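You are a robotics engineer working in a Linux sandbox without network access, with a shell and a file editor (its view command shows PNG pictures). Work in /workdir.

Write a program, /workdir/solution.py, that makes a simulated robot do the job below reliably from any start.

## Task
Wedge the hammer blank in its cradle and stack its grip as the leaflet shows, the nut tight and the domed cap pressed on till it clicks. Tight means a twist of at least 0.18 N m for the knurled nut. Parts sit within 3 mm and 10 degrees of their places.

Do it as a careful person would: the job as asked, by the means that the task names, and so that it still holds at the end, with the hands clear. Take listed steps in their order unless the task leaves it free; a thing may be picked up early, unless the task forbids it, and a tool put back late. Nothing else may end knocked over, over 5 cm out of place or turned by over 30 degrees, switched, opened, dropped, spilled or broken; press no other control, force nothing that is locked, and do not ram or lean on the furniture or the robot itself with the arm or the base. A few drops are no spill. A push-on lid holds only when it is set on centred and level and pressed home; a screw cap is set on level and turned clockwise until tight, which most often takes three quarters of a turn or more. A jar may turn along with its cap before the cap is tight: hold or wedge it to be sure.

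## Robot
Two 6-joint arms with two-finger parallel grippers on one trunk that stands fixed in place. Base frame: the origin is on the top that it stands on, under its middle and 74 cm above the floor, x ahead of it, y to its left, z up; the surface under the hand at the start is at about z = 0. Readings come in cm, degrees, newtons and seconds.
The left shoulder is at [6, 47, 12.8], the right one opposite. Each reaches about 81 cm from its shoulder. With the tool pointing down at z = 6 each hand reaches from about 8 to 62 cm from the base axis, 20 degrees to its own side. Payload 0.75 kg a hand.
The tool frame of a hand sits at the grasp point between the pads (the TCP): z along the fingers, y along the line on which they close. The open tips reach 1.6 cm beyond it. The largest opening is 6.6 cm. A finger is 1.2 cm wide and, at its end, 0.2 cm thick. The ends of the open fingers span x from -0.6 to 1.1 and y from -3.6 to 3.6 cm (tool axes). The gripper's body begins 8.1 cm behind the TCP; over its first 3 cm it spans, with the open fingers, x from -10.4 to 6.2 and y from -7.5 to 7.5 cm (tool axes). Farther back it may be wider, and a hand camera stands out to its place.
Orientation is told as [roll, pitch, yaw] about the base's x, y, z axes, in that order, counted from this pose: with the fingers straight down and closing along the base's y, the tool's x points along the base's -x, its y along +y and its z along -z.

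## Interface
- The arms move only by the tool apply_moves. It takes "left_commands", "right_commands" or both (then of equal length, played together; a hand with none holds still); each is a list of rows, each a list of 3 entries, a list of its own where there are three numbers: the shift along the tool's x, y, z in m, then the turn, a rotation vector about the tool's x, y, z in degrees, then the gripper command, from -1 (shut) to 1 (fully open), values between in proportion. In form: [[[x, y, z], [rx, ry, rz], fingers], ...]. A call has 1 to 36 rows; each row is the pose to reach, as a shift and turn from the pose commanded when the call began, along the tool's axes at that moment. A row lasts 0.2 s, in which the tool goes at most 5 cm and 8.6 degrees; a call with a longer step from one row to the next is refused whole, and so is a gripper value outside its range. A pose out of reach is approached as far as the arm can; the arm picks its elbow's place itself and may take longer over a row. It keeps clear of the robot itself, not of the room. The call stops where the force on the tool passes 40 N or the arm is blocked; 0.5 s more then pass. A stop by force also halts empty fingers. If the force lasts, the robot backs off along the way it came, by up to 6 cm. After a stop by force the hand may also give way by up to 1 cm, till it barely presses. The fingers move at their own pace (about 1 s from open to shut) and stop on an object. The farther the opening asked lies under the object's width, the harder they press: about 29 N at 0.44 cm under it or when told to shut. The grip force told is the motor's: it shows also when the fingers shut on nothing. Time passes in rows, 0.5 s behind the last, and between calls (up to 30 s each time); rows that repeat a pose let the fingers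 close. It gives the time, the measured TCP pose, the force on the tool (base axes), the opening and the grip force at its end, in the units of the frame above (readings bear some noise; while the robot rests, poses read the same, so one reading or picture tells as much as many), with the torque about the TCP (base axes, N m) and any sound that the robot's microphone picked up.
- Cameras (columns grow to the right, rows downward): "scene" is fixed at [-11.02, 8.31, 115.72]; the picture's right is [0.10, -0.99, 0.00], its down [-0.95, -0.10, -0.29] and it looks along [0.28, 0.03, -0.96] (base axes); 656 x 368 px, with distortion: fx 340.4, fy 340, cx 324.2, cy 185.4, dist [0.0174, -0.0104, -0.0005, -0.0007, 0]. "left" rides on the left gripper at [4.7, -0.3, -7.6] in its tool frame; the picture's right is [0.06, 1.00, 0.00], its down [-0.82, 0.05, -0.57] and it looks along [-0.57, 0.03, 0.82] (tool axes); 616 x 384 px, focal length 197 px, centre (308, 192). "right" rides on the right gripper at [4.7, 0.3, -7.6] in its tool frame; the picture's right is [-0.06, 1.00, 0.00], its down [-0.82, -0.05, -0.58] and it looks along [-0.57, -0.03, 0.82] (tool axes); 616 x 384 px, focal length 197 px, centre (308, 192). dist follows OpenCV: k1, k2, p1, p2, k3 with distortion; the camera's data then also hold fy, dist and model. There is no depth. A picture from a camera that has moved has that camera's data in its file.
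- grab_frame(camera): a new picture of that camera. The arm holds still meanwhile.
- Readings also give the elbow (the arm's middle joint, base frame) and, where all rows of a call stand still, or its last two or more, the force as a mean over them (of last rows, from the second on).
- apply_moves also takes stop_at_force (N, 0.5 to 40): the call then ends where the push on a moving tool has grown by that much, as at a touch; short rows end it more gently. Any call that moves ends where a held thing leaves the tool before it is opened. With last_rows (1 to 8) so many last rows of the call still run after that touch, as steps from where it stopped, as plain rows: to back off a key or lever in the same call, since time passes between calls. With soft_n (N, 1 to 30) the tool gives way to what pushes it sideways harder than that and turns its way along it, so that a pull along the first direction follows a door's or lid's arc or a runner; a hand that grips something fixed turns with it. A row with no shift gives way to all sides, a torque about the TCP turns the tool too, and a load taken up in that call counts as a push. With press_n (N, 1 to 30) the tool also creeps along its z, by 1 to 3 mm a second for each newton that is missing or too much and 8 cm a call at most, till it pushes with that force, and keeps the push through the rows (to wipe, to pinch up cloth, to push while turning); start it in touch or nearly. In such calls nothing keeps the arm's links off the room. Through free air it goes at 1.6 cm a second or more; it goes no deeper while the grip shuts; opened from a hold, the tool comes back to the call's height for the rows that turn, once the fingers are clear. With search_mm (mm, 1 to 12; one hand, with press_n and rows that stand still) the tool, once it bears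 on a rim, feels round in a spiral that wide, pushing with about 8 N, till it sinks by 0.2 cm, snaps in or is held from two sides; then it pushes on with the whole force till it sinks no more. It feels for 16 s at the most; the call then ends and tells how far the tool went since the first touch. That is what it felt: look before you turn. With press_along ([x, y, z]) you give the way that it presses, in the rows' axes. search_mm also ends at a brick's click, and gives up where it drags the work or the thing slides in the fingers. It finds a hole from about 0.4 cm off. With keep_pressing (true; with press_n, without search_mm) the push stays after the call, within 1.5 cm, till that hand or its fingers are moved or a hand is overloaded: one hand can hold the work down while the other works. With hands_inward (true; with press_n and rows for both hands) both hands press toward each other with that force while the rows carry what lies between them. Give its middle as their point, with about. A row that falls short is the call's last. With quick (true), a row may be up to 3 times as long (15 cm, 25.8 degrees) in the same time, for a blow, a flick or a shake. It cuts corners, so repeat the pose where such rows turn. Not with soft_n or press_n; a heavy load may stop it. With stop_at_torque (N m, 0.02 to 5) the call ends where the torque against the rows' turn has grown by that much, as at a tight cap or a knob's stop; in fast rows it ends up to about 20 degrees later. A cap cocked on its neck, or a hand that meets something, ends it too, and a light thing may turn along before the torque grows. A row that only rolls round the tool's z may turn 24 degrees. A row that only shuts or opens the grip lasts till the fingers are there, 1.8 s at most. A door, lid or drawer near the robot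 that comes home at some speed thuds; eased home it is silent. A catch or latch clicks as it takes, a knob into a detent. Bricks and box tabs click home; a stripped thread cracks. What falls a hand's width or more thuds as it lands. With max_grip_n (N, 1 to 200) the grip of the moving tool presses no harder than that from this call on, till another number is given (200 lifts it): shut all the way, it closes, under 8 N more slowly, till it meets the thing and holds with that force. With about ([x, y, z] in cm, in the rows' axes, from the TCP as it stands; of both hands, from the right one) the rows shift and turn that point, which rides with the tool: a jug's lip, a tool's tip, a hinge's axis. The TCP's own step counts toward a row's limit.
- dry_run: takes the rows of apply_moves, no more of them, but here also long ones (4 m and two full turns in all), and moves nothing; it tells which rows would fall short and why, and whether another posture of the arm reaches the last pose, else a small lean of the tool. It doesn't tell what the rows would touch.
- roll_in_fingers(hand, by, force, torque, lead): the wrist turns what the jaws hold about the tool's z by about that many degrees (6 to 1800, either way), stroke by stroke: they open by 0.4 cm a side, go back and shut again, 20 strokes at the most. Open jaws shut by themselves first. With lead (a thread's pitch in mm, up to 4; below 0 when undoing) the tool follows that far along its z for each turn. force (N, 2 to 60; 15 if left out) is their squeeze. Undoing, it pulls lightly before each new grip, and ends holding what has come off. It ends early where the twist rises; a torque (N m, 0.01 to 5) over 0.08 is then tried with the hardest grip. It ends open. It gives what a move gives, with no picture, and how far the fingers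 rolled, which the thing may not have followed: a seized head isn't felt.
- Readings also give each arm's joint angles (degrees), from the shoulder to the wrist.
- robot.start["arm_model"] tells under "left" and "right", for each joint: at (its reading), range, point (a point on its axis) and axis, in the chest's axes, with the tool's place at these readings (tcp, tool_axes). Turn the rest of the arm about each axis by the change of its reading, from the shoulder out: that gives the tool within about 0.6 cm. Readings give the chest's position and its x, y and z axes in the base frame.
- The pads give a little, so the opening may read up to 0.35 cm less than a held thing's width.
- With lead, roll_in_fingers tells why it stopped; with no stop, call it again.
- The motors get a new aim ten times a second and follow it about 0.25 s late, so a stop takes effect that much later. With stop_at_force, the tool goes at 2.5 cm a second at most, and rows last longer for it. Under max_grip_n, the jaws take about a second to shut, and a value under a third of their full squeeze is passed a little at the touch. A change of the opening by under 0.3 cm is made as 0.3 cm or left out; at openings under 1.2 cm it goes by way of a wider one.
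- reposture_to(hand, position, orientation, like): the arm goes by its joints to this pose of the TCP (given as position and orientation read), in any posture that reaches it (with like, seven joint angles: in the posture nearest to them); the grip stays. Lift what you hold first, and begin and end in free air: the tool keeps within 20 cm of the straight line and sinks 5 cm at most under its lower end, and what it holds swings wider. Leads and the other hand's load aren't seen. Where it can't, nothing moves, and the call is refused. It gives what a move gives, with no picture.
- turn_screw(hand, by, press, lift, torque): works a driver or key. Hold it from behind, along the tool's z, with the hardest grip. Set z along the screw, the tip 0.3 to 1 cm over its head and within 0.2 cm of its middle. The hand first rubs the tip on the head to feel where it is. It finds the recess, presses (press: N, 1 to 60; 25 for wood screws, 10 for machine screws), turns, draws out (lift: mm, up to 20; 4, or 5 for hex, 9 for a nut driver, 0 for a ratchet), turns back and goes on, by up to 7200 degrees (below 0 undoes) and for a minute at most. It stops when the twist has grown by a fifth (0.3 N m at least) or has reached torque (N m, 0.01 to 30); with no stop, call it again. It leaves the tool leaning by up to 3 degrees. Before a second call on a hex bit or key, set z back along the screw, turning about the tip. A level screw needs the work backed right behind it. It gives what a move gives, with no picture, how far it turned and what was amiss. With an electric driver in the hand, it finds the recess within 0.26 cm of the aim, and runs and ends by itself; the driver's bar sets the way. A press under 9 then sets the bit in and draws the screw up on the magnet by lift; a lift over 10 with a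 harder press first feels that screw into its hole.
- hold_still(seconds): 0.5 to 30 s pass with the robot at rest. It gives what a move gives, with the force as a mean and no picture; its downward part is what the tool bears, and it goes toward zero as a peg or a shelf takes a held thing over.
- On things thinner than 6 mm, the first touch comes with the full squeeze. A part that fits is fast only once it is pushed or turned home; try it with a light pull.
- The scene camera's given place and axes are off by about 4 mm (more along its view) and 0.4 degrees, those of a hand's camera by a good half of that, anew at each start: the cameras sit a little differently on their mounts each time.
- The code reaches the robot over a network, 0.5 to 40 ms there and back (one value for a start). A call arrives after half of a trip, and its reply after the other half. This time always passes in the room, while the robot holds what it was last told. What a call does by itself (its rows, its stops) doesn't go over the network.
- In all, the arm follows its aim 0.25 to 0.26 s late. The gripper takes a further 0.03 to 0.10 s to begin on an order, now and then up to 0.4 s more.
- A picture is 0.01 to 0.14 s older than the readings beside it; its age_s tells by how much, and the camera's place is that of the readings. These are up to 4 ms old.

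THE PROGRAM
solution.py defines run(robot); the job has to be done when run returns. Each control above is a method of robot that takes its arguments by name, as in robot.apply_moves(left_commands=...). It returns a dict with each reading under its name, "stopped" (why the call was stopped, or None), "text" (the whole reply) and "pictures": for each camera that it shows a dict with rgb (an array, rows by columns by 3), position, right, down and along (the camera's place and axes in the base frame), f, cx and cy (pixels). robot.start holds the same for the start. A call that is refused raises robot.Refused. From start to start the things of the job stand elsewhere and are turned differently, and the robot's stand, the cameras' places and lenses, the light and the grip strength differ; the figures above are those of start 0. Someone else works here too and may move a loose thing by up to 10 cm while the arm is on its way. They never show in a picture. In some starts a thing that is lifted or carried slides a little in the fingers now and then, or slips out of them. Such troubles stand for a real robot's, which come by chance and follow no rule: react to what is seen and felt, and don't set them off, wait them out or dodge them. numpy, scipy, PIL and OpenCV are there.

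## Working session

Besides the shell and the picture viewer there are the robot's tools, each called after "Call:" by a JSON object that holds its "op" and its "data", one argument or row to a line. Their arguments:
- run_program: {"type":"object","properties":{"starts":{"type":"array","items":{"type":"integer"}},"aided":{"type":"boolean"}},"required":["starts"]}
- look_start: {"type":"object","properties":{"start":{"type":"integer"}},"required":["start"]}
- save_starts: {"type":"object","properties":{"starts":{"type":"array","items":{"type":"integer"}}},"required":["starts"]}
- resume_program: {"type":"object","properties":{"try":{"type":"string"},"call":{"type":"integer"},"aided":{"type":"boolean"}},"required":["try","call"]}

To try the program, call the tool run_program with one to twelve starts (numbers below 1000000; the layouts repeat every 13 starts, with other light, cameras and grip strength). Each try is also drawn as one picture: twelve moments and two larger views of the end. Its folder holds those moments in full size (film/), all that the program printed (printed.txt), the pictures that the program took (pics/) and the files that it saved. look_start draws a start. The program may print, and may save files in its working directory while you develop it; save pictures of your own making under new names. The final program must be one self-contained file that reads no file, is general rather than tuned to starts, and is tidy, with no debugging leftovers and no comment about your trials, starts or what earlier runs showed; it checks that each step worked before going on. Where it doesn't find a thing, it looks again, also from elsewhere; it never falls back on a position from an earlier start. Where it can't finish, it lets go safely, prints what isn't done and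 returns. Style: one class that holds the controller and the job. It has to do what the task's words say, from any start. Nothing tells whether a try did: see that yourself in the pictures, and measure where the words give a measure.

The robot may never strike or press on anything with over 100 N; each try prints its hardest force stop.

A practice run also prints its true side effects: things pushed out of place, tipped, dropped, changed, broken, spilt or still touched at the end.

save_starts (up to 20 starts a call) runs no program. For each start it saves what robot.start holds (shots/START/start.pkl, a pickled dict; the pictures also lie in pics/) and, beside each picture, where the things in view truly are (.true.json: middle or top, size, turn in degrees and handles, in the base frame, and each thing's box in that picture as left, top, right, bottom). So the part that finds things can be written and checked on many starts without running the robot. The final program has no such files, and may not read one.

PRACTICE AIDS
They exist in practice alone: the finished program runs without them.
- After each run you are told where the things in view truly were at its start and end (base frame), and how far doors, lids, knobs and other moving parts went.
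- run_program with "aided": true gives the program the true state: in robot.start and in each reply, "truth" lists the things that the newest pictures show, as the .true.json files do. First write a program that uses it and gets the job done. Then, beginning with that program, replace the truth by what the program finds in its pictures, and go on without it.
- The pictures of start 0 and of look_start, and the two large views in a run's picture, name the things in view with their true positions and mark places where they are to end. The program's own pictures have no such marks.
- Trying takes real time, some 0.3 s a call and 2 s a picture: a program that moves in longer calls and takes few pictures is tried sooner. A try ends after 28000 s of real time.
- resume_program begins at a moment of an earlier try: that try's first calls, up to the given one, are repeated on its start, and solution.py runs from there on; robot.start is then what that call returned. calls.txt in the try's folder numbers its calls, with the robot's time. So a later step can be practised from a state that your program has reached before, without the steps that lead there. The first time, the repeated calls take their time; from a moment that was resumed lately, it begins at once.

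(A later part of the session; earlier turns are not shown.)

View /workdir/tmp/a.png

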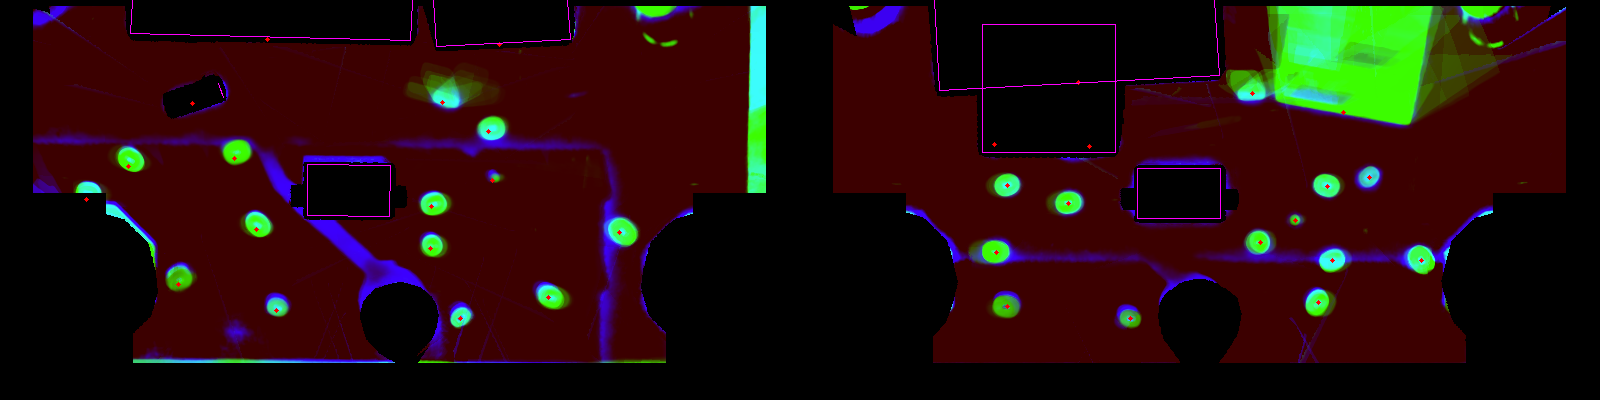

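```bash
cd /workdir; ls dev dev/src; wc -l dev/src/*; cat dev/build.sh dev/mk.sh; cat dev/src/a_geometry.py
```

```text
dev:
ba.py
base.py
build.sh
devbase.py
e1.py
e10.py
e11.py
e12.py
e13.py
e14.py
e15.py
e16.py
e17.py
e2.py
e3.py
e4.py
e5.py
e6.py
e7.py
e8.py
e9.py
geo.py
harness.py
jt.py
kin.py
logs.py
main.py
mk.sh
mont.py
offline.py
pics.py
src
surv.py
viz.py
zoom.py

dev/src:
a_geometry.py
b_pictures.py
c_filter.py
d_finding.py
e_motion.py
f_plan.py
g_handle.py
h_job.py
  334 dev/src/a_geometry.py
  111 dev/src/b_pictures.py
  254 dev/src/c_filter.py
  145 dev/src/d_finding.py
  203 dev/src/e_motion.py
   92 dev/src/f_plan.py
   58 dev/src/g_handle.py
  178 dev/src/h_job.py
 1375 total
cd /workdir; cat dev/src/*.py > dev/main.py
# usage: sh dev/mk.sh experiment.py [checkpoint.pkl]
cd /workdir; sh dev/build.sh
( cat dev/main.py; python -c "
import sys,zlib,base64
print('\nCHECKPOINT=%r'%(base64.b64encode(zlib.compress(open(sys.argv[1],'rb').read())).decode() if len(sys.argv)>1 else None))" $2; cat dev/devbase.py $1 dev/harness.py ) > solution.py
python -c "import solution" && echo built
"""Wedge the hammer blank in its cradle, stack its grip, tighten the nut and press the cap on.

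Lengths are in cm and angles in radians unless said otherwise; poses are 4 x 4 matrices.
Every picture refines one Kalman filter that holds the errors of both arms and the poses of the things.
"""
from itertools import product
from types import SimpleNamespace

import cv2
import numpy as np
from scipy.optimize import linear_sum_assignment
from scipy.sparse.csgraph import dijkstra
from scipy.spatial.transform import Rotation

DEG = np.pi / 180
HANDS = ("left", "right")
SIDE = {"left": 1, "right": -1}


# ---------------------------------------------------------------- poses

def pose(place=(0, 0, 0), turn=None, yaw=0.0):
    T = np.eye(4)
    T[:3, :3] = about_z(yaw) if turn is None else turn
    T[:3, 3] = place
    return T


def about_z(angle):
    c, s, o = np.cos(angle), np.sin(angle), np.zeros(np.shape(angle))
    return np.stack([c, -s, o, s, c, o, o, o, o + 1], -1).reshape(o.shape + (3, 3))


def about_y(angle):
    c, s, o = np.cos(angle), np.sin(angle), np.zeros(np.shape(angle))
    return np.stack([c, o, s, o, o + 1, o, -s, o, c], -1).reshape(o.shape + (3, 3))


def inverse(T):
    return pose(-T[:3, :3].T @ T[:3, 3], T[:3, :3].T)


def apply(T, points):
    """Points carried by a pose, or by each of a stack of poses."""
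    return np.asarray(points) @ np.swapaxes(T[..., :3, :3], -1, -2) + (T[:3, 3] if T.ndim == 2 else T[:, None, :3, 3])


def nudge(x):
    """The pose of a shift and a rotation vector."""
    return pose(x[:3], cv2.Rodrigues(np.array(x[3:], float))[0])


def offset(A, B):
    """The shift and rotation vector that lead from pose A to pose B, in the axes of A."""
    T = inverse(A) @ B
    return np.r_[T[:3, 3], Rotation.from_matrix(T[:3, :3]).as_rotvec()]


def shifted(T, shift):
    return pose(T[:3, 3] + shift, T[:3, :3])


def raised(T, height):
    return shifted(T, (0, 0, height))


def between(A, B, share):
    step = offset(A, B)
    return A @ nudge(step * share)


def heading(T):
    return np.arctan2(T[1, 0], T[0, 0])


def aim(place, yaw, tilt=0.0):
    """A tool pose: fingers down and tilted toward yaw, the camera behind them (degrees)."""
    return pose(place, about_z(yaw * DEG) @ about_y(np.pi - tilt * DEG))


# ---------------------------------------------------------------- arms

SHOULDER = {hand: np.array([6, 47 * SIDE[hand], 12.8]) for hand in HANDS}
UPPER_ARM, ELBOW_CRANK, FOREARM, WRIST_TO_TCP = 30.0, 5.95, 30.0, 20.0
LOWEST, HIGHEST = np.array([[-150, -70, 24, -160, 12, -168], [150, 66, 159, 160, 120, 168]]) * DEG
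SAG = np.array([0, -0.63, -0.55, 0, 0, 0]) * DEG                    # how far a joint's aim leads it at rest,
PLAY = np.array([0.32, 0.37, 0.55, 0.19, 0.18, 0.41]) * DEG         # and how much farther before it moves


def joint_slack(joints):
    """How far each joint is from the nearer end of its range."""
    return np.minimum(joints - LOWEST, HIGHEST - joints)


def forward(hand, joints):
    """Tool pose and the corners of the arm (crank, elbow, wrist) for one posture or a stack of them."""
    q = np.moveaxis(np.asarray(joints), -1, 0)
    R = about_z(q[0]) @ about_y(q[1])
    crank = SHOULDER[hand] + UPPER_ARM * R[..., 2]
    elbow = crank + ELBOW_CRANK * R[..., 0]
    R = R @ about_y(q[2])
    wrist = elbow + FOREARM * R[..., 2]
    R = R @ about_z(q[3]) @ about_y(q[4]) @ about_z(q[5])
    T = np.zeros(R.shape[:-2] + (4, 4))
    T[..., :3, :3], T[..., :3, 3], T[..., 3, 3] = R, wrist + WRIST_TO_TCP * R[..., 2], 1
    return T, (crank, elbow, wrist)


def backward(hand, T):
    """The elbow-up posture that reaches a tool pose; a pose out of reach gives a straight elbow."""
    x, y, z = T[:3, 3] - WRIST_TO_TCP * T[:3, 2] - SHOULDER[hand]
    upper, crank = np.hypot(UPPER_ARM, ELBOW_CRANK), np.arctan2(ELBOW_CRANK, UPPER_ARM)
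    bend = np.arccos(np.clip((x * x + y * y + z * z - upper ** 2 - FOREARM ** 2) / (2 * upper * FOREARM), -1, 1))
    waist = np.arctan2(y, x)
    shoulder = np.arctan2(np.hypot(x, y), z) - np.arctan2(FOREARM * np.sin(bend), upper + FOREARM * np.cos(bend)) - crank
    M = (about_z(waist) @ about_y(shoulder + bend + crank)).T @ T[:3, :3]
    return np.array([waist, shoulder, bend + crank, np.arctan2(M[1, 2], M[0, 2]),
                     np.arccos(np.clip(M[2, 2], -1, 1)), np.arctan2(M[2, 1], -M[2, 0])])


# ---------------------------------------------------------------- shapes

def box(x0, x1, y0, y1, z):
    return np.array([[x1, y0, z], [x1, y1, z], [x0, y1, z], [x0, y0, z]], float)


def rectangle(length, width, z):
    return box(-length / 2, length / 2, -width / 2, width / 2, z)


def bevelled(length, width, bevel, z):
    a, b = length / 2, width / 2
    half = np.array([[a, bevel - b], [a, b - bevel], [a - bevel, b], [bevel - a, b]])
    return np.c_[np.r_[half, -half], np.full(8, z)]


def oval(length, width, z, corners=32):
    t = np.arange(corners) * 2 * np.pi / corners
    return np.c_[length / 2 * np.cos(t), width / 2 * np.sin(t), np.full(corners, z)]


def solid(low, high, smooth=False, hide=""):
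    """The convex body between two outlines.

    An edge is its two ends, the normals of its two faces, and whether it shows only as a silhouette;
    hide names the edges that never show: those of the low or the high outline, or the side ones.
    """
    low2, high2 = np.roll(low, -1, 0), np.roll(high, -1, 0)
    end = np.cross(low[1] - low[0], low[2] - low[1])
    normals = np.r_[np.cross(low2 + high2 - low - high, high + high2 - low - low2), [end, end]]
    on_face, corners = np.r_[low, low[:1], high[:1]], np.r_[low, high]
    normals *= (np.sign(((on_face - corners.mean(0)) * normals).sum(1)) / np.linalg.norm(normals, axis=1))[:, None]
    sides, zero = normals[:-2], np.zeros((len(low), 1))
    edges = {"low": np.c_[low, low2, sides, zero + normals[-2], zero],
             "high": np.c_[high, high2, sides, zero + normals[-1], zero],
             "side": np.c_[low, high, sides, np.roll(sides, 1, 0), zero + smooth]}
    return SimpleNamespace(normals=normals, depths=(normals * on_face).sum(1), corners=corners,
                           frame=np.concatenate(list(edges.values())),
                           edges=[rows for name, rows in edges.items() if name not in hide])


def along_edges(edges, counts):
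    """Evenly spread points on edges, and the direction of the edge at each."""
    index = np.repeat(np.arange(len(edges)), counts)
    share = (np.arange(len(index)) - np.repeat(np.cumsum(counts) - counts, counts) + 0.5) / counts[index]
    step = edges[index, 3:6] - edges[index, :3]
    return edges[index, :3] + step * share[:, None], step


def shape(*solids, lines=(), spacing=0.6):
    """A thing made of convex bodies, with lines on its level faces and a cloud of points for clearance checks."""
    edges = [rows for part in solids for rows in part.edges]
    edges += [np.c_[line[:-1], line[1:], np.tile([0, 0, 1, 0, 0, 1, 0], (len(line) - 1, 1))] for line in lines]
    frame = np.concatenate([part.frame for part in solids])
    counts = np.floor(np.linalg.norm(frame[:, 3:6] - frame[:, :3], axis=1) / spacing).astype(int)
    corners = np.concatenate([part.corners for part in solids])
    cloud = np.r_[corners, along_edges(frame, counts)[0]]
    cloud = cloud[np.sort(np.unique(np.round(cloud / spacing * 1.3), axis=0, return_index=True)[1])]
    middle = (corners.min(0) + corners.max(0)) / 2
    return SimpleNamespace(solids=solids, edges=np.concatenate(edges), corners=corners, cloud=cloud, middle=middle,
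                           size=np.ptp(corners, axis=0), radius=np.linalg.norm(corners - middle, axis=1).max())


def loop(outline):
    return np.r_[outline, outline[:1]]


def ring(length, width, height, hole=None):
    hole = rectangle(1.2, 0.7, height) if hole is None else hole
    return shape(solid(oval(length, width, 0), oval(length, width, height), True), lines=[loop(hole)])


def head_section(x, side):
    return bevelled(side, side, 0.4, x)[:, ::-1] + (0, 0, 1.3)


def card(width):
    """A standing card, with its origin in the middle of its front foot and x toward its back."""
    return shape(solid(box(0, 19.3, -width / 2, width / 2, 0), box(9.5, 9.8, -width / 2, width / 2, 26.5)), spacing=1.2)


def cradle():
    """The bolted block, with its origin under the pocket and y toward the wedge's notch."""
    top = RIM_Z
    pocket = [(4.33, -1.38), (4.33, 1.38), (1.88, 1.38), (1.88, 2.95), (-1.88, 2.95), (-1.88, 1.38), (-4.33, 1.38), (-4.33, -1.38)]
    tab = np.array([[6.18, -1.22, 0.1], [8.43, -1.22, 0.1], [8.43, 1.22, 0.1], [6.18, 1.22, 0.1]])
    strap = solid(rectangle(16.86, 2.44, 0), rectangle(16.86, 2.44, 0.1), hide="low high side")
    return shape(solid(box(-6.18, 6.18, -2.97, 4.58, 0), box(-6.18, 6.18, -2.97, 4.58, top)), strap,
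                 lines=[loop(np.c_[pocket, np.full(8, top)]), tab, tab * [-1, 1, 1]])


def blank():
    return shape(solid(head_section(-4, 2.6), head_section(4, 2.6), hide="low high"),
                 *(solid(head_section(4 * end, 2.6), head_section(4.25 * end, 2.2), hide="low") for end in (-1, 1)),
                 solid(rectangle(2.15, 1.38, 2.6), rectangle(1.68, 1.25, 4.05), hide="high"),
                 solid(rectangle(1.68, 1.25, 4.05), rectangle(2.0, 1.25, SHOULDER_Z), hide="low"),
                 solid(bevelled(1.1, 0.6, 0.1, SHOULDER_Z), bevelled(1.1, 0.6, 0.1, TANG_Z), True, hide="high"),
                 solid(bevelled(1.1, 0.6, 0.1, TANG_Z), bevelled(0.6, 0.6, 0.15, TANG_Z + 0.5), True, hide="low high"),
                 solid(oval(0.6, 0.6, TANG_Z + 0.5, 12), oval(0.6, 0.6, STUD_Z - 0.2, 12), True, hide="low high"),
                 solid(oval(0.6, 0.6, STUD_Z - 0.2, 12), oval(0.4, 0.4, STUD_Z, 12), True, hide="low"))


FLOOR_Z, RIM_Z, NOTCH_Y = 0.8, 2.77, 2.12            # in the cradle: the pocket's floor and rim, the middle of the wedge
SHOULDER_Z, TANG_Z, STUD_Z = 5.5, 15.8, 18.85        # on the blank: the grip's seat, the flat tang's end, the stud's tip
SHAPES = {
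    "cradle": cradle(),
    "blank": blank(),
    "leaflet": card(42),
    "chart": card(20),
    "wedge": shape(solid(rectangle(3.6, 1.4, 0.3), rectangle(3.6, 1.6, 4.6), hide="low"),
                   solid(rectangle(3.36, 1.14, 0), rectangle(3.6, 1.4, 0.3), hide="high side")),
    "guard": ring(4.0, 3.0, 0.8),
    "horn": ring(3.2, 2.6, 1.0),
    "fiber": ring(3.2, 2.6, 0.8),
    "leather": ring(3.45, 2.73, 1.1),
    "bone": ring(3.6, 2.95, 1.2),
    "pommel": ring(4.0, 3.2, 1.0),
    "nut": ring(2.64, 2.64, 1.2, oval(0.72, 0.72, 1.2, 16)),
    "cap": shape(solid(oval(1.6, 1.6, 0, 20), oval(1.6, 1.6, 1.0, 20), True, hide="high"),
                 solid(oval(1.6, 1.6, 1.0, 20), oval(0.68, 0.68, 1.6, 20), True, hide="low")),
}
GRIP = ("guard", "horn", "fiber", "leather", "leather", "bone", "leather", "leather", "fiber", "horn", "pommel")
SMALL_PARTS = ("wedge", *GRIP, "nut", "cap")
KINDS = tuple(dict.fromkeys(SMALL_PARTS))
ROUND = ("nut", "cap")
CARDS = ("leaflet", "chart")

# The robot's own fixed parts: the camera post between the arms and the foot of each arm.
STAND = [solid(oval(10.6, 10.6, 0, 12), oval(10.6, 10.6, 6.3, 12)), solid(oval(6.8, 6.8, 6.3, 12), oval(6.8, 6.8, 10.8, 12)),
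         solid(oval(4.8, 4.8, 10, 8) - (0.5, 0, 0), oval(4.8, 4.8, 30, 8) - (6.9, 0, 0)),
         *(solid(oval(20.4, 20.4, 0, 12) + (*place[:2], 0), oval(20.4, 20.4, 2.5, 12) + (*place[:2], 0)) for place in SHOULDER.values())]

OPEN = 6.6


def fingers(opening):
    """The two fingers in the tool frame."""
    def section(side, x0, x1, y0, y1, z):
        return box(x0, x1, *sorted(side * (opening / 2 + np.array([y0, y1]))), z)
    parts = []
    for side in (-1, 1):
        parts += [solid(section(side, -0.6, 0.6, 0, 0.25, 1.6), section(side, -2.2, 2.3, 0.2, 2.4, -5.6)),
                  solid(section(side, 1.0, 2.5, 0.35, 2.2, -4.2), section(side, -2.2, 3.1, 0.35, 2.5, -5.1)),
                  solid(section(side, -2.2, 3.1, 0.35, 2.5, -5.1), section(side, -2.2, 3.1, 0.35, 2.5, -8.1))]
    return parts


def block(x0, x1, half, z0, z1):
    return solid(box(x0, x1, -half, half, z0), box(x0, x1, -half, half, z1))


# The gripper behind its fingers: the rail, the housing, the camera and the motor.
BODY = shape(block(-2.5, 3.1, 7.5, -8.1, -11), block(-10.4, 0, 2.3, -8.5, -12.5), block(0, 6.2, 1.5, -7.4, -10.5),
             block(-3.5, 3.5, 3.5, -10.5, -17), spacing=1.3)
FINGER = shape(*fingers(0)[3:], spacing=0.7)


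def depth_in(parts, points):
    """How far points lie outside the nearest of some convex bodies; below zero inside."""
    return np.min([(points @ part.normals.T - part.depths).max(-1) for part in parts], axis=0)


def hidden(parts, eye, points, grow=-0.03):
    """Whether convex bodies stand between an eye and each of the points."""
    out = np.zeros(len(points), bool)
    for part in parts:
        near = points @ part.normals.T - part.depths - grow
        far = eye @ part.normals.T - part.depths - grow
        cross = near / np.where(near == far, 1e-9, near - far)
        enters = np.where((near > 0) & (far <= 0), cross, 0).max(1)
        leaves = np.where((near <= 0) & (far > 0), cross, 1).min(1)
        out |= (enters < leaves) & ~((near > 0) & (far > 0)).any(1)
    return out


# ---------------------------------------------------------------- grasps

DROP_Z = STUD_Z - 7.8                   # as low as the gripper's body lets it bring a ring; it slides the rest
THREAD, PITCH = 0.6, 0.1                # how far the nut runs on its thread, and how far in a turn
STROKE = 155                            # how far the wrist rolls to either side, in degrees
PEEK = np.array([1.8, 0, 0])            # how far beyond the stud a thing waits, so that the camera sees both
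RELEASE = 0.7                           # how much wider than a thing the fingers open to let it go


def same_poses(kind, T):
    """The poses that cannot be told from this one."""
    return [T @ pose(yaw=yaw * DEG) for yaw in range(0, 360, 15 if kind in ROUND else 180)]


def grasps(kind, T, loose=False):
    """Ways to hold a thing, as tool poses in its frame; loose ones will do only to set it down elsewhere."""
    size, ways = SHAPES[kind].size, []

    def add(x, z, yaw, tilt, width, strain, rise):
        ways.append(SimpleNamespace(pose=aim((x, 0, z), yaw, tilt) @ pose((0, 0, -1.1)), width=width,
                                    opening=width + 1.6, strain=strain, rise=rise))

    if kind == "blank":
        for tilt in (-15, 0, 15, 30):
            add(0, 13.8, 0, tilt, 0.58, abs(tilt) / 40, 6.5)
    elif kind == "wedge":
        for tilt in (-55, -50, -45, -40, -30, -15, 0, 15, 30, 40, 45, 50, 55, 60):
            add(0, 3.7, 90, tilt, 3.6, abs(tilt) / 150, 4)
            for x in (0, 1.2, 1.5):
                add(-x * np.sign(tilt), 3.7, 0, tilt, 1.56, abs(tilt) / 150 + x / 10, 4)
    else:
        tilts = (-35, -25, -12, 0, 12, 25, 35) if loose else {"nut": (0,), "cap": (0, 10, 20)}.get(kind, (-20, -10, 0, 10, 20, 30))
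        for tilt, yaw in product(tilts, (0, -25, 25, -60, 60, 90) if loose and kind not in ROUND else (0,)):
            z = 0.15 + 0.5 * np.cos(tilt * DEG) + 0.6 * abs(np.sin(tilt * DEG))
            width = np.hypot(size[0] * np.sin(yaw * DEG), size[1] * np.cos(yaw * DEG))
            add(0, z, yaw, tilt, width, abs(tilt - (0 if kind in ROUND else 12)) / 50 + abs(yaw) / 150, 3.5)
    return ways
```

```bash
cd /workdir; cat dev/src/b_pictures.py dev/src/c_filter.py
```

```text
# ---------------------------------------------------------------- pictures

CELL, MAP_CORNER, MAP_SHAPE = 0.15, np.array([-12.0, -60.0]), (400, 800)     # the bench seen from above: rows x, columns y
MAP_X, MAP_Y = np.indices(MAP_SHAPE, np.float32) * CELL + MAP_CORNER.astype(np.float32)[:, None, None]
ON_BENCH = (MAP_X > -6.5) & (MAP_X < 47) & (abs(MAP_Y) < np.where(MAP_X > 19, 55, np.where(MAP_X > -2, 44, 40)))

# The tones of each part against those of the bare bench, and the tones that glare gives to any part.
TONES = {"wedge": (0.73, 0.38, 0.25), "guard": (1.0, 0.9, 0.2), "horn": (0.25, 0, -0.55), "fiber": (1.38, 0.04, -0.25),
         "leather": (0.96, 0.43, -0.07), "bone": (0.38, 0.1, 0.8), "pommel": (0.3, 0, 0.55), "nut": (1.0, 0.9, 0.2), "cap": (0.23, 0, 0)}
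GLARE = np.array([0.12, -0.05, 0.25])
LEAST_MERIT = 3.0                       # of edges and tones together, for a spot to count as a part


def project(lens, points):
    return points[..., :2] / np.maximum(points[..., 2:], 0.3) * lens[0] + lens[1:]


def pixels(image, where):
    """The image's values at an array of (column, row) places."""
    where = where.astype(np.float32)
    return cv2.remap(image, where[..., 0], where[..., 1], cv2.INTER_LINEAR, borderMode=cv2.BORDER_REPLICATE)


def outline_points(model, seen, lens, step=3.0):
    """Points on the edges of a model that a camera sees, every few pixels, and the edges' directions."""
    eye, edges = inverse(seen)[:3, 3], model.edges
    first, second = (((eye - edges[:, :3]) * edges[:, k:k + 3]).sum(1) for k in (6, 9))
    shows = np.where(edges[:, 12] > 0, first * second < 0, (first > 0) | (second > 0))
    length = np.linalg.norm(project(lens, apply(seen, edges[:, :3])) - project(lens, apply(seen, edges[:, 3:6])), axis=1)
    points, directions = along_edges(edges, np.where(shows, np.clip(np.round(length / step), 1, 60), 0).astype(int))
    free = ~hidden(model.solids, eye, points) & (apply(seen, points)[:, 2] > 2)
    return points[free], directions[free]


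def edge_lines(seen, lens, points, directions):
    """Where edge points lie in the picture, their normals, and how a nudge of the model moves them along these."""
    inside = apply(seen, points)
    where = project(lens, inside)
    tangent = project(lens, inside + 1e-3 * directions @ seen[:3, :3].T) - where
    normal = tangent[:, ::-1] * [1, -1] / (np.linalg.norm(tangent, axis=1, keepdims=True) + 1e-12)
    slope = np.c_[normal, -(normal * inside[:, :2]).sum(1) / inside[:, 2]] * lens[0] / inside[:, 2:] @ seen[:3, :3]
    return where, normal, np.c_[slope, np.cross(points, slope)]


def edge_profiles(view, where, normal, reach):
    """Edge strength along each normal at half-pixel steps; 1 stands for a plain edge."""
    steps = np.arange(-reach - 1, reach + 1.01, 0.5)
    line = where[:, None] + normal[:, None] * steps[:, None]
    tangent = (normal[:, ::-1] * [1, -1])[:, None]
    colour = sum(pixels(view.smooth, line + k * tangent) for k in (-1.2, 0, 1.2)) / 3
    light = np.linalg.norm(colour[:, 1:-1], axis=2).mean(1, keepdims=True)
    return steps[1:-1], np.linalg.norm(colour[:, 2:] - colour[:, :-2], axis=2) / (2.5 + 0.02 * light)


def nearest_edges(view, where, normal, reach):
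    """The distance to the likeliest edge along each normal, and its strength."""
    steps, strength = edge_profiles(view, where, normal, reach)
    peak = (strength[:, 1:-1] >= strength[:, :-2]) & (strength[:, 1:-1] > strength[:, 2:])
    merit = np.sqrt(strength[:, 1:-1]) * peak * np.exp(-0.5 * (steps[1:-1] / (0.8 * reach)) ** 2)
    k, i = merit.argmax(1) + 1, np.arange(len(where))
    a, b, c = strength[i, k - 1], strength[i, k], strength[i, k + 1]
    found = merit.max(1) > 0
    return found * (steps[k] + 0.25 * (a - c) / np.minimum(a - 2 * b + c, -1e-6)), found * b


def tones(rgb):
    """Red against cyan, green against blue and lightness, on log scales: shadows change only the last."""
    image = cv2.GaussianBlur(rgb.astype(np.float32), (0, 0), 0.8)
    r, g, b = np.moveaxis(np.log(np.maximum(image - 0.8 * np.percentile(image[::4, ::4], 1) + 5, 4)), 2, 0)
    return np.dstack([r - (g + b) / 2, g - b, (r + g + b) / 3]).astype(np.float32)


def tone_merit(kind, tone):
    """How well a tone suits a kind of part, under any amount of glare: 0 at best."""
    glare = np.linspace(0, 1, 11)
    miss = (tone - TONES[kind] - np.outer(glare, GLARE - TONES[kind])) / (0.12, 0.08, 0.22)
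    return -1.3 * np.log1p(((miss ** 2).sum(1) + glare * (1 if kind in ("guard", "nut", "bone", "pommel") else 8 * glare)).min())


def spottiness(marks, size):
    """How much a map bulges in its flattest direction, at some size; edges and lines give nothing."""
    scale = size / CELL
    smooth = cv2.GaussianBlur(marks.astype(np.float32), (0, 0), scale)
    xx, yy, xy = (cv2.Sobel(smooth, -1, a, b) / 4 * scale ** 2 for a, b in ((2, 0), (0, 2), (1, 1)))
    return -(xx + yy) / 2 - np.hypot((xx - yy) / 2, xy) - 0.5 * scale * np.hypot(*np.gradient(smooth))


def level(T):
    """The nearest pose that stands upright on the bench."""
    return pose((*T[:2, 3], 0), yaw=heading(T))


def best_rectangle(inside, outside, length, width, allowed, yaws):
    """The level pose at which a rectangle best covers one map, with a rim around it on another, and its merit."""
    shrink, rim = 2, 1.2
    inside, outside, allowed = (cv2.resize(m.astype(np.float32), None, fx=1 / shrink, fy=1 / shrink,
                                           interpolation=cv2.INTER_AREA) for m in (inside, outside, allowed))
    half = int(np.hypot(length / 2 + rim, width / 2 + rim) / CELL / shrink) + 1
    x, y = np.mgrid[-half:half + 1, -half:half + 1] * CELL * shrink
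    best = (-np.inf, None)
    for yaw in yaws:
        out = np.maximum(abs(x * np.cos(yaw) + y * np.sin(yaw)) - length / 2, abs(y * np.cos(yaw) - x * np.sin(yaw)) - width / 2)
        merit = sum(cv2.filter2D(image, -1, (kernel / kernel.sum()).astype(np.float32), borderType=cv2.BORDER_CONSTANT)
                    for image, kernel in ((inside, (out < 0) & (out > -2.5)), (outside, (out > 0.2) & (out < rim)))) / 2
        merit[allowed < 0.5] = -1
        cell = np.unravel_index(merit.argmax(), merit.shape)
        if merit[cell] > best[0]:
            best = (float(merit[cell]), pose((*(MAP_CORNER + (np.array(cell) * shrink + (shrink - 1) / 2) * CELL), 0), yaw=yaw))
    return best


# ---------------------------------------------------------------- the job

# Expected errors of an arm's readings: joint zeros, the place of its base, the mount of its camera.
ARM_DOUBT = np.r_[np.array([0.5, 0.5, 0.6, 2.5, 2.5, 2.5]) * DEG, 0.5, 0.5, 0.3, np.full(3, 0.3 * DEG),
                  np.full(3, 0.15), np.full(3, 0.25 * DEG)]
ARM_DRIFT = np.r_[np.array([0.02, 0.02, 0.03, 0.05, 0.05, 0.05]) * DEG, np.full(3, 0.015), np.zeros(9)]


def doubt(x, y, z, roll, pitch, yaw):
    """Standard deviations of a pose, from cm and degrees."""
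    return np.array([x, y, z, roll * DEG, pitch * DEG, yaw * DEG])


def lying(shift, yaw):
    """The doubt of a thing that rests on the bench."""
    return doubt(shift, shift, 0.005, 0.05, 0.05, yaw)


HOME = {hand: aim((27, 37 * SIDE[hand], 29), -15 * SIDE[hand]) for hand in HANDS}


class Thing:
    """A thing on the bench or in a hand; slot is where its pose stands in the filter."""

    def __init__(self, kind, T, slot=None):
        self.kind, self.model, self.pose, self.slot = kind, SHAPES[kind], T, slot
        self.holder, self.built = None, False


class Setback(Exception):
    """A step did not work out."""


def eased(rows):
    """Shares of a way, row by row, that start and end gently and gain at most 1 / rows in a row."""
    count = int(np.ceil(rows + min(rows, 2))) or 1
    steps = np.minimum(np.minimum(np.arange(count), np.arange(count)[::-1]) + 1, 3)
    return np.cumsum(steps) / steps.sum()


def shortest_way(nodes, passable):
    """Indices of the shortest chain from node 0 to node 1; only the links of promising chains are tested."""
    lengths = np.linalg.norm(nodes[:, None] - nodes, axis=2) + 8
    tested = {}
    while len(tested) < 150:
        before = dijkstra(lengths, indices=0, return_predecessors=True)[1]
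        if before[1] < 0:
            break
        way = [1]
        while way[0] != 0:
            way.insert(0, before[way[0]])
        for link in zip(way, way[1:]):
            if link not in tested:
                tested[link] = passable(*link)
            if not tested[link]:
                lengths[link] = np.inf
                break
        else:
            return way
    return None


class HammerJob:
    def __init__(self, robot):
        self.robot = robot
        self.reply = robot.start
        self.random = np.random.default_rng(0)
        self.errors = {hand: np.zeros(18) for hand in HANDS}
        self.covariance = np.diag(np.tile(ARM_DOUBT ** 2, 2))
        self.mount = {hand: inverse(self.read_pose(hand)) @ self.told_camera(robot.start["pictures"][hand]) for hand in HANDS}
        self.last_look = {hand: self.joints(hand) for hand in HANDS}
        self.things = []
        self.setup_motion()

    # ------------------------------------------------------------ where the hands truly are

    def read_pose(self, hand):
        turn = Rotation.from_euler("xyz", self.reply[hand + "_orientation"], degrees=True).as_matrix()
        return pose(self.reply[hand + "_position"], turn @ about_y(np.pi))

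    @staticmethod
    def told_camera(picture):
        axes = np.c_[picture["right"], picture["down"], picture["along"]]
        return pose(picture["position"], Rotation.from_matrix(axes).as_matrix())

    def joints(self, hand):
        return backward(hand, self.read_pose(hand))

    def opening(self, hand):
        return self.reply[hand + "_grip_width"]

    @staticmethod
    def base_error(hand, errors):
        return pose(SHOULDER[hand]) @ nudge(errors[6:12]) @ pose(-SHOULDER[hand])

    def tool(self, hand, joints=None, errors=None):
        """The true tool pose at these joint readings."""
        joints = self.joints(hand) if joints is None else joints
        errors = self.errors[hand] if errors is None else errors
        return self.base_error(hand, errors) @ forward(hand, joints + errors[:6])[0]

    def posture(self, hand, T):
        """The joint readings at which the tool truly has this pose."""
        return backward(hand, inverse(self.base_error(hand, self.errors[hand])) @ T) - self.errors[hand][:6]

    def camera_on_tool(self, hand, errors=None):
        return self.mount[hand] @ nudge((self.errors[hand] if errors is None else errors)[12:])

    def camera(self, view, errors=None):
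        return self.tool(view.hand, view.joints, errors) @ self.camera_on_tool(view.hand, errors)

    # ------------------------------------------------------------ where the things are

    def add_thing(self, kind, T, spread):
        thing = Thing(kind, T, len(self.covariance))
        self.covariance = np.pad(self.covariance, (0, 6))
        self.things.append(thing)
        self.put(thing, T, spread)
        return thing

    def forget(self, thing):
        self.things.remove(thing)
        for axis in (0, 1):
            self.covariance = np.delete(self.covariance, np.arange(6) + thing.slot, axis)
        for other in self.things:
            other.slot -= 6 * (other.slot > thing.slot)

    def put(self, thing, T, spread, holder=None):
        """Start afresh with a thing's pose: in the base frame, or in the tool frame of the hand that holds it."""
        thing.pose, thing.holder = T, holder
        own = slice(thing.slot, thing.slot + 6)
        self.covariance[own], self.covariance[:, own] = 0, 0
        self.loosen(thing, spread)

    def loosen(self, thing, spread):
        own = np.arange(thing.slot, thing.slot + 6)
        self.covariance[own, own] += spread ** 2

    def where(self, thing):
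        return thing.pose if thing.holder is None else self.tool(thing.holder) @ thing.pose

    def the(self, kind):
        return next((thing for thing in self.things if thing.kind == kind), None)

    def seen_pose(self, view, thing, errors=None):
        """A thing's pose in the frame of a view's camera."""
        if thing.holder == view.hand:
            return inverse(self.camera_on_tool(view.hand, errors)) @ thing.pose
        return inverse(self.camera(view, errors)) @ self.where(thing)

    def look(self, hand):
        picture = self.robot.grab_frame(camera=hand)["pictures"][hand]
        joints = backward(hand, self.told_camera(picture) @ inverse(self.mount[hand]))
        own = np.arange(18) + 18 * HANDS.index(hand)
        self.covariance[own, own] += ARM_DRIFT ** 2 * min(1, abs(joints - self.last_look[hand]).max() / (30 * DEG))
        self.last_look[hand] = joints
        rgb = np.ascontiguousarray(picture["rgb"])
        return SimpleNamespace(hand=hand, joints=joints, rgb=rgb, smooth=cv2.GaussianBlur(rgb.astype(np.float32), (0, 0), 0.6),
                               lens=np.array([picture["f"], picture["cx"] - 0.5, picture["cy"] - 0.5]),
                               tones=tones(rgb), fingers=fingers(self.opening(hand)))

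    def visible_edges(self, view, thing, seen):
        """Edge points of a thing that neither the fingers nor other things hide."""
        points, directions = outline_points(thing.model, seen, view.lens)
        inside = apply(seen, points)
        where = project(view.lens, inside)
        on_tool = self.camera_on_tool(view.hand)
        free = (where > 4).all(1) & (where < np.array(view.rgb.shape[1::-1]) - 5).all(1)
        free &= ~hidden(view.fingers, on_tool[:3, 3], apply(on_tool, inside), 0.1)
        to_camera = inverse(self.camera(view))
        for other in self.things:
            other_seen = to_camera @ self.where(other)
            centre, rays = apply(other_seen, other.model.middle), inside / np.linalg.norm(inside, axis=1)[:, None]
            near = free & (np.linalg.norm(np.cross(rays, centre), axis=1) < other.model.radius)
            if other is not thing and near.any():
                to_other = inverse(other_seen)
                free[near] = ~hidden(other.model.solids, to_other[:3, 3], apply(to_other, inside[near]))
        return points[free], directions[free]

    def rough_fit(self, view, points, directions, seen, spread):
        """Of many nudges drawn from the spread, the one that lays the most edge points on edges."""
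        where, normal, slopes = edge_lines(seen, view.lens, points, directions)
        reach = int(np.clip(3 * np.sqrt(((slopes @ spread) * slopes).sum(1).max()), 3, 30))
        steps, strength = edge_profiles(view, where, normal, reach)
        merit = np.tanh(strength / 2.5)
        root, best, index = np.linalg.cholesky(spread), np.zeros(6), np.arange(len(points))
        for scale in (1.3, 0.6, 0.3, 0.15):
            draws = best + np.r_[np.zeros((1, 6)), scale * self.random.standard_normal((500, 6))]
            column = np.clip(np.round((draws @ root.T @ slopes.T - steps[0]) * 2).astype(int), 0, len(steps) - 1)
            best = draws[(merit[index, column].mean(1) - 0.004 * (draws ** 2).sum(1)).argmax()]
        return root @ best

    def fit(self, view, thing, expected, spread):
        """Lay a thing's edges on the picture's, starting from a pose and its covariance."""
        seen, weight = expected, np.linalg.inv(spread)
        for stage, reach in enumerate((0, 4, 3, 2, 2)):
            if stage in (0, 1, 3):
                points, directions = self.visible_edges(view, thing, seen)
                if len(points) < 12:
                    return None
            if stage == 0:
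                seen = seen @ nudge(self.rough_fit(view, points, directions, seen, spread))
                continue
            where, normal, slopes = edge_lines(seen, view.lens, points, directions)
            gap, strength = nearest_edges(view, where, normal, reach)
            trust = np.clip(strength - 0.4, 0, 1)
            trust *= min(1, 40 / (trust.sum() + 1e-9)) / 0.45 ** 2
            moved, step = offset(expected, seen), np.zeros(6)
            for _ in range(4):
                w = trust / (1 + ((gap - slopes @ step) / (0.25 * reach)) ** 2)
                sharpness = weight + slopes.T @ (slopes * w[:, None])
                step = np.linalg.solve(sharpness, slopes.T @ (w * gap) - weight @ moved)
            seen = seen @ nudge(step)
        moved = offset(expected, seen)
        match = np.clip(strength - 0.4, 0, 1) * np.exp(-0.5 * ((gap - slopes @ step) / 0.7) ** 2)
        return SimpleNamespace(seen=seen, moved=moved, spread=np.linalg.inv(sharpness), match=match.mean(),
                               count=len(points), surprise=moved @ weight @ moved)

    def expectation(self, view, thing):
        """A thing's pose in the camera, its slope with respect to the filter's state, and its covariance."""
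        expected, errors = self.seen_pose(view, thing), self.errors[view.hand]
        slope = np.zeros((6, len(self.covariance)))
        slope[:, thing.slot:thing.slot + 6] = np.eye(6)
        for k, step in enumerate(np.eye(18) * 1e-4):
            slope[:, 18 * HANDS.index(view.hand) + k] = offset(expected, self.seen_pose(view, thing, errors + step)) / 1e-4
        ray = thing.model.middle - inverse(expected)[:3, 3]
        spread = slope @ self.covariance @ slope.T + np.diag(doubt(0.01, 0.01, 0.01, 0.1, 0.1, 0.1) ** 2)
        spread[:3, :3] += 0.001 ** 2 * (ray @ ray) * np.eye(3) + (0.03 / thing.model.size.max()) ** 2 * np.outer(ray, ray)
        return expected, slope, spread

    def observe(self, view, thing, least=0.4):
        """Correct the filter by a thing's edges; False where the picture does not show it as expected."""
        if apply(self.seen_pose(view, thing), thing.model.middle)[2] < 3:
            return False
        expected, slope, spread = self.expectation(view, thing)
        found = self.fit(view, thing, expected, spread)
        self.note_fit(view, thing, found)
        if found is None or found.match < least or found.surprise > 30:
            return False
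        gain = self.covariance @ slope.T @ np.linalg.inv(spread)
        self.correct(gain @ found.moved)
        self.covariance -= gain @ (spread - found.spread) @ gain.T
        self.covariance = (self.covariance + self.covariance.T) / 2
        return True

    def correct(self, change):
        for k, hand in enumerate(HANDS):
            self.errors[hand] = self.errors[hand] + change[18 * k:18 * k + 18]
        for other in self.things:
            other.pose = other.pose @ nudge(change[other.slot:other.slot + 6])

    def note_fit(self, view, thing, found):
        pass
```

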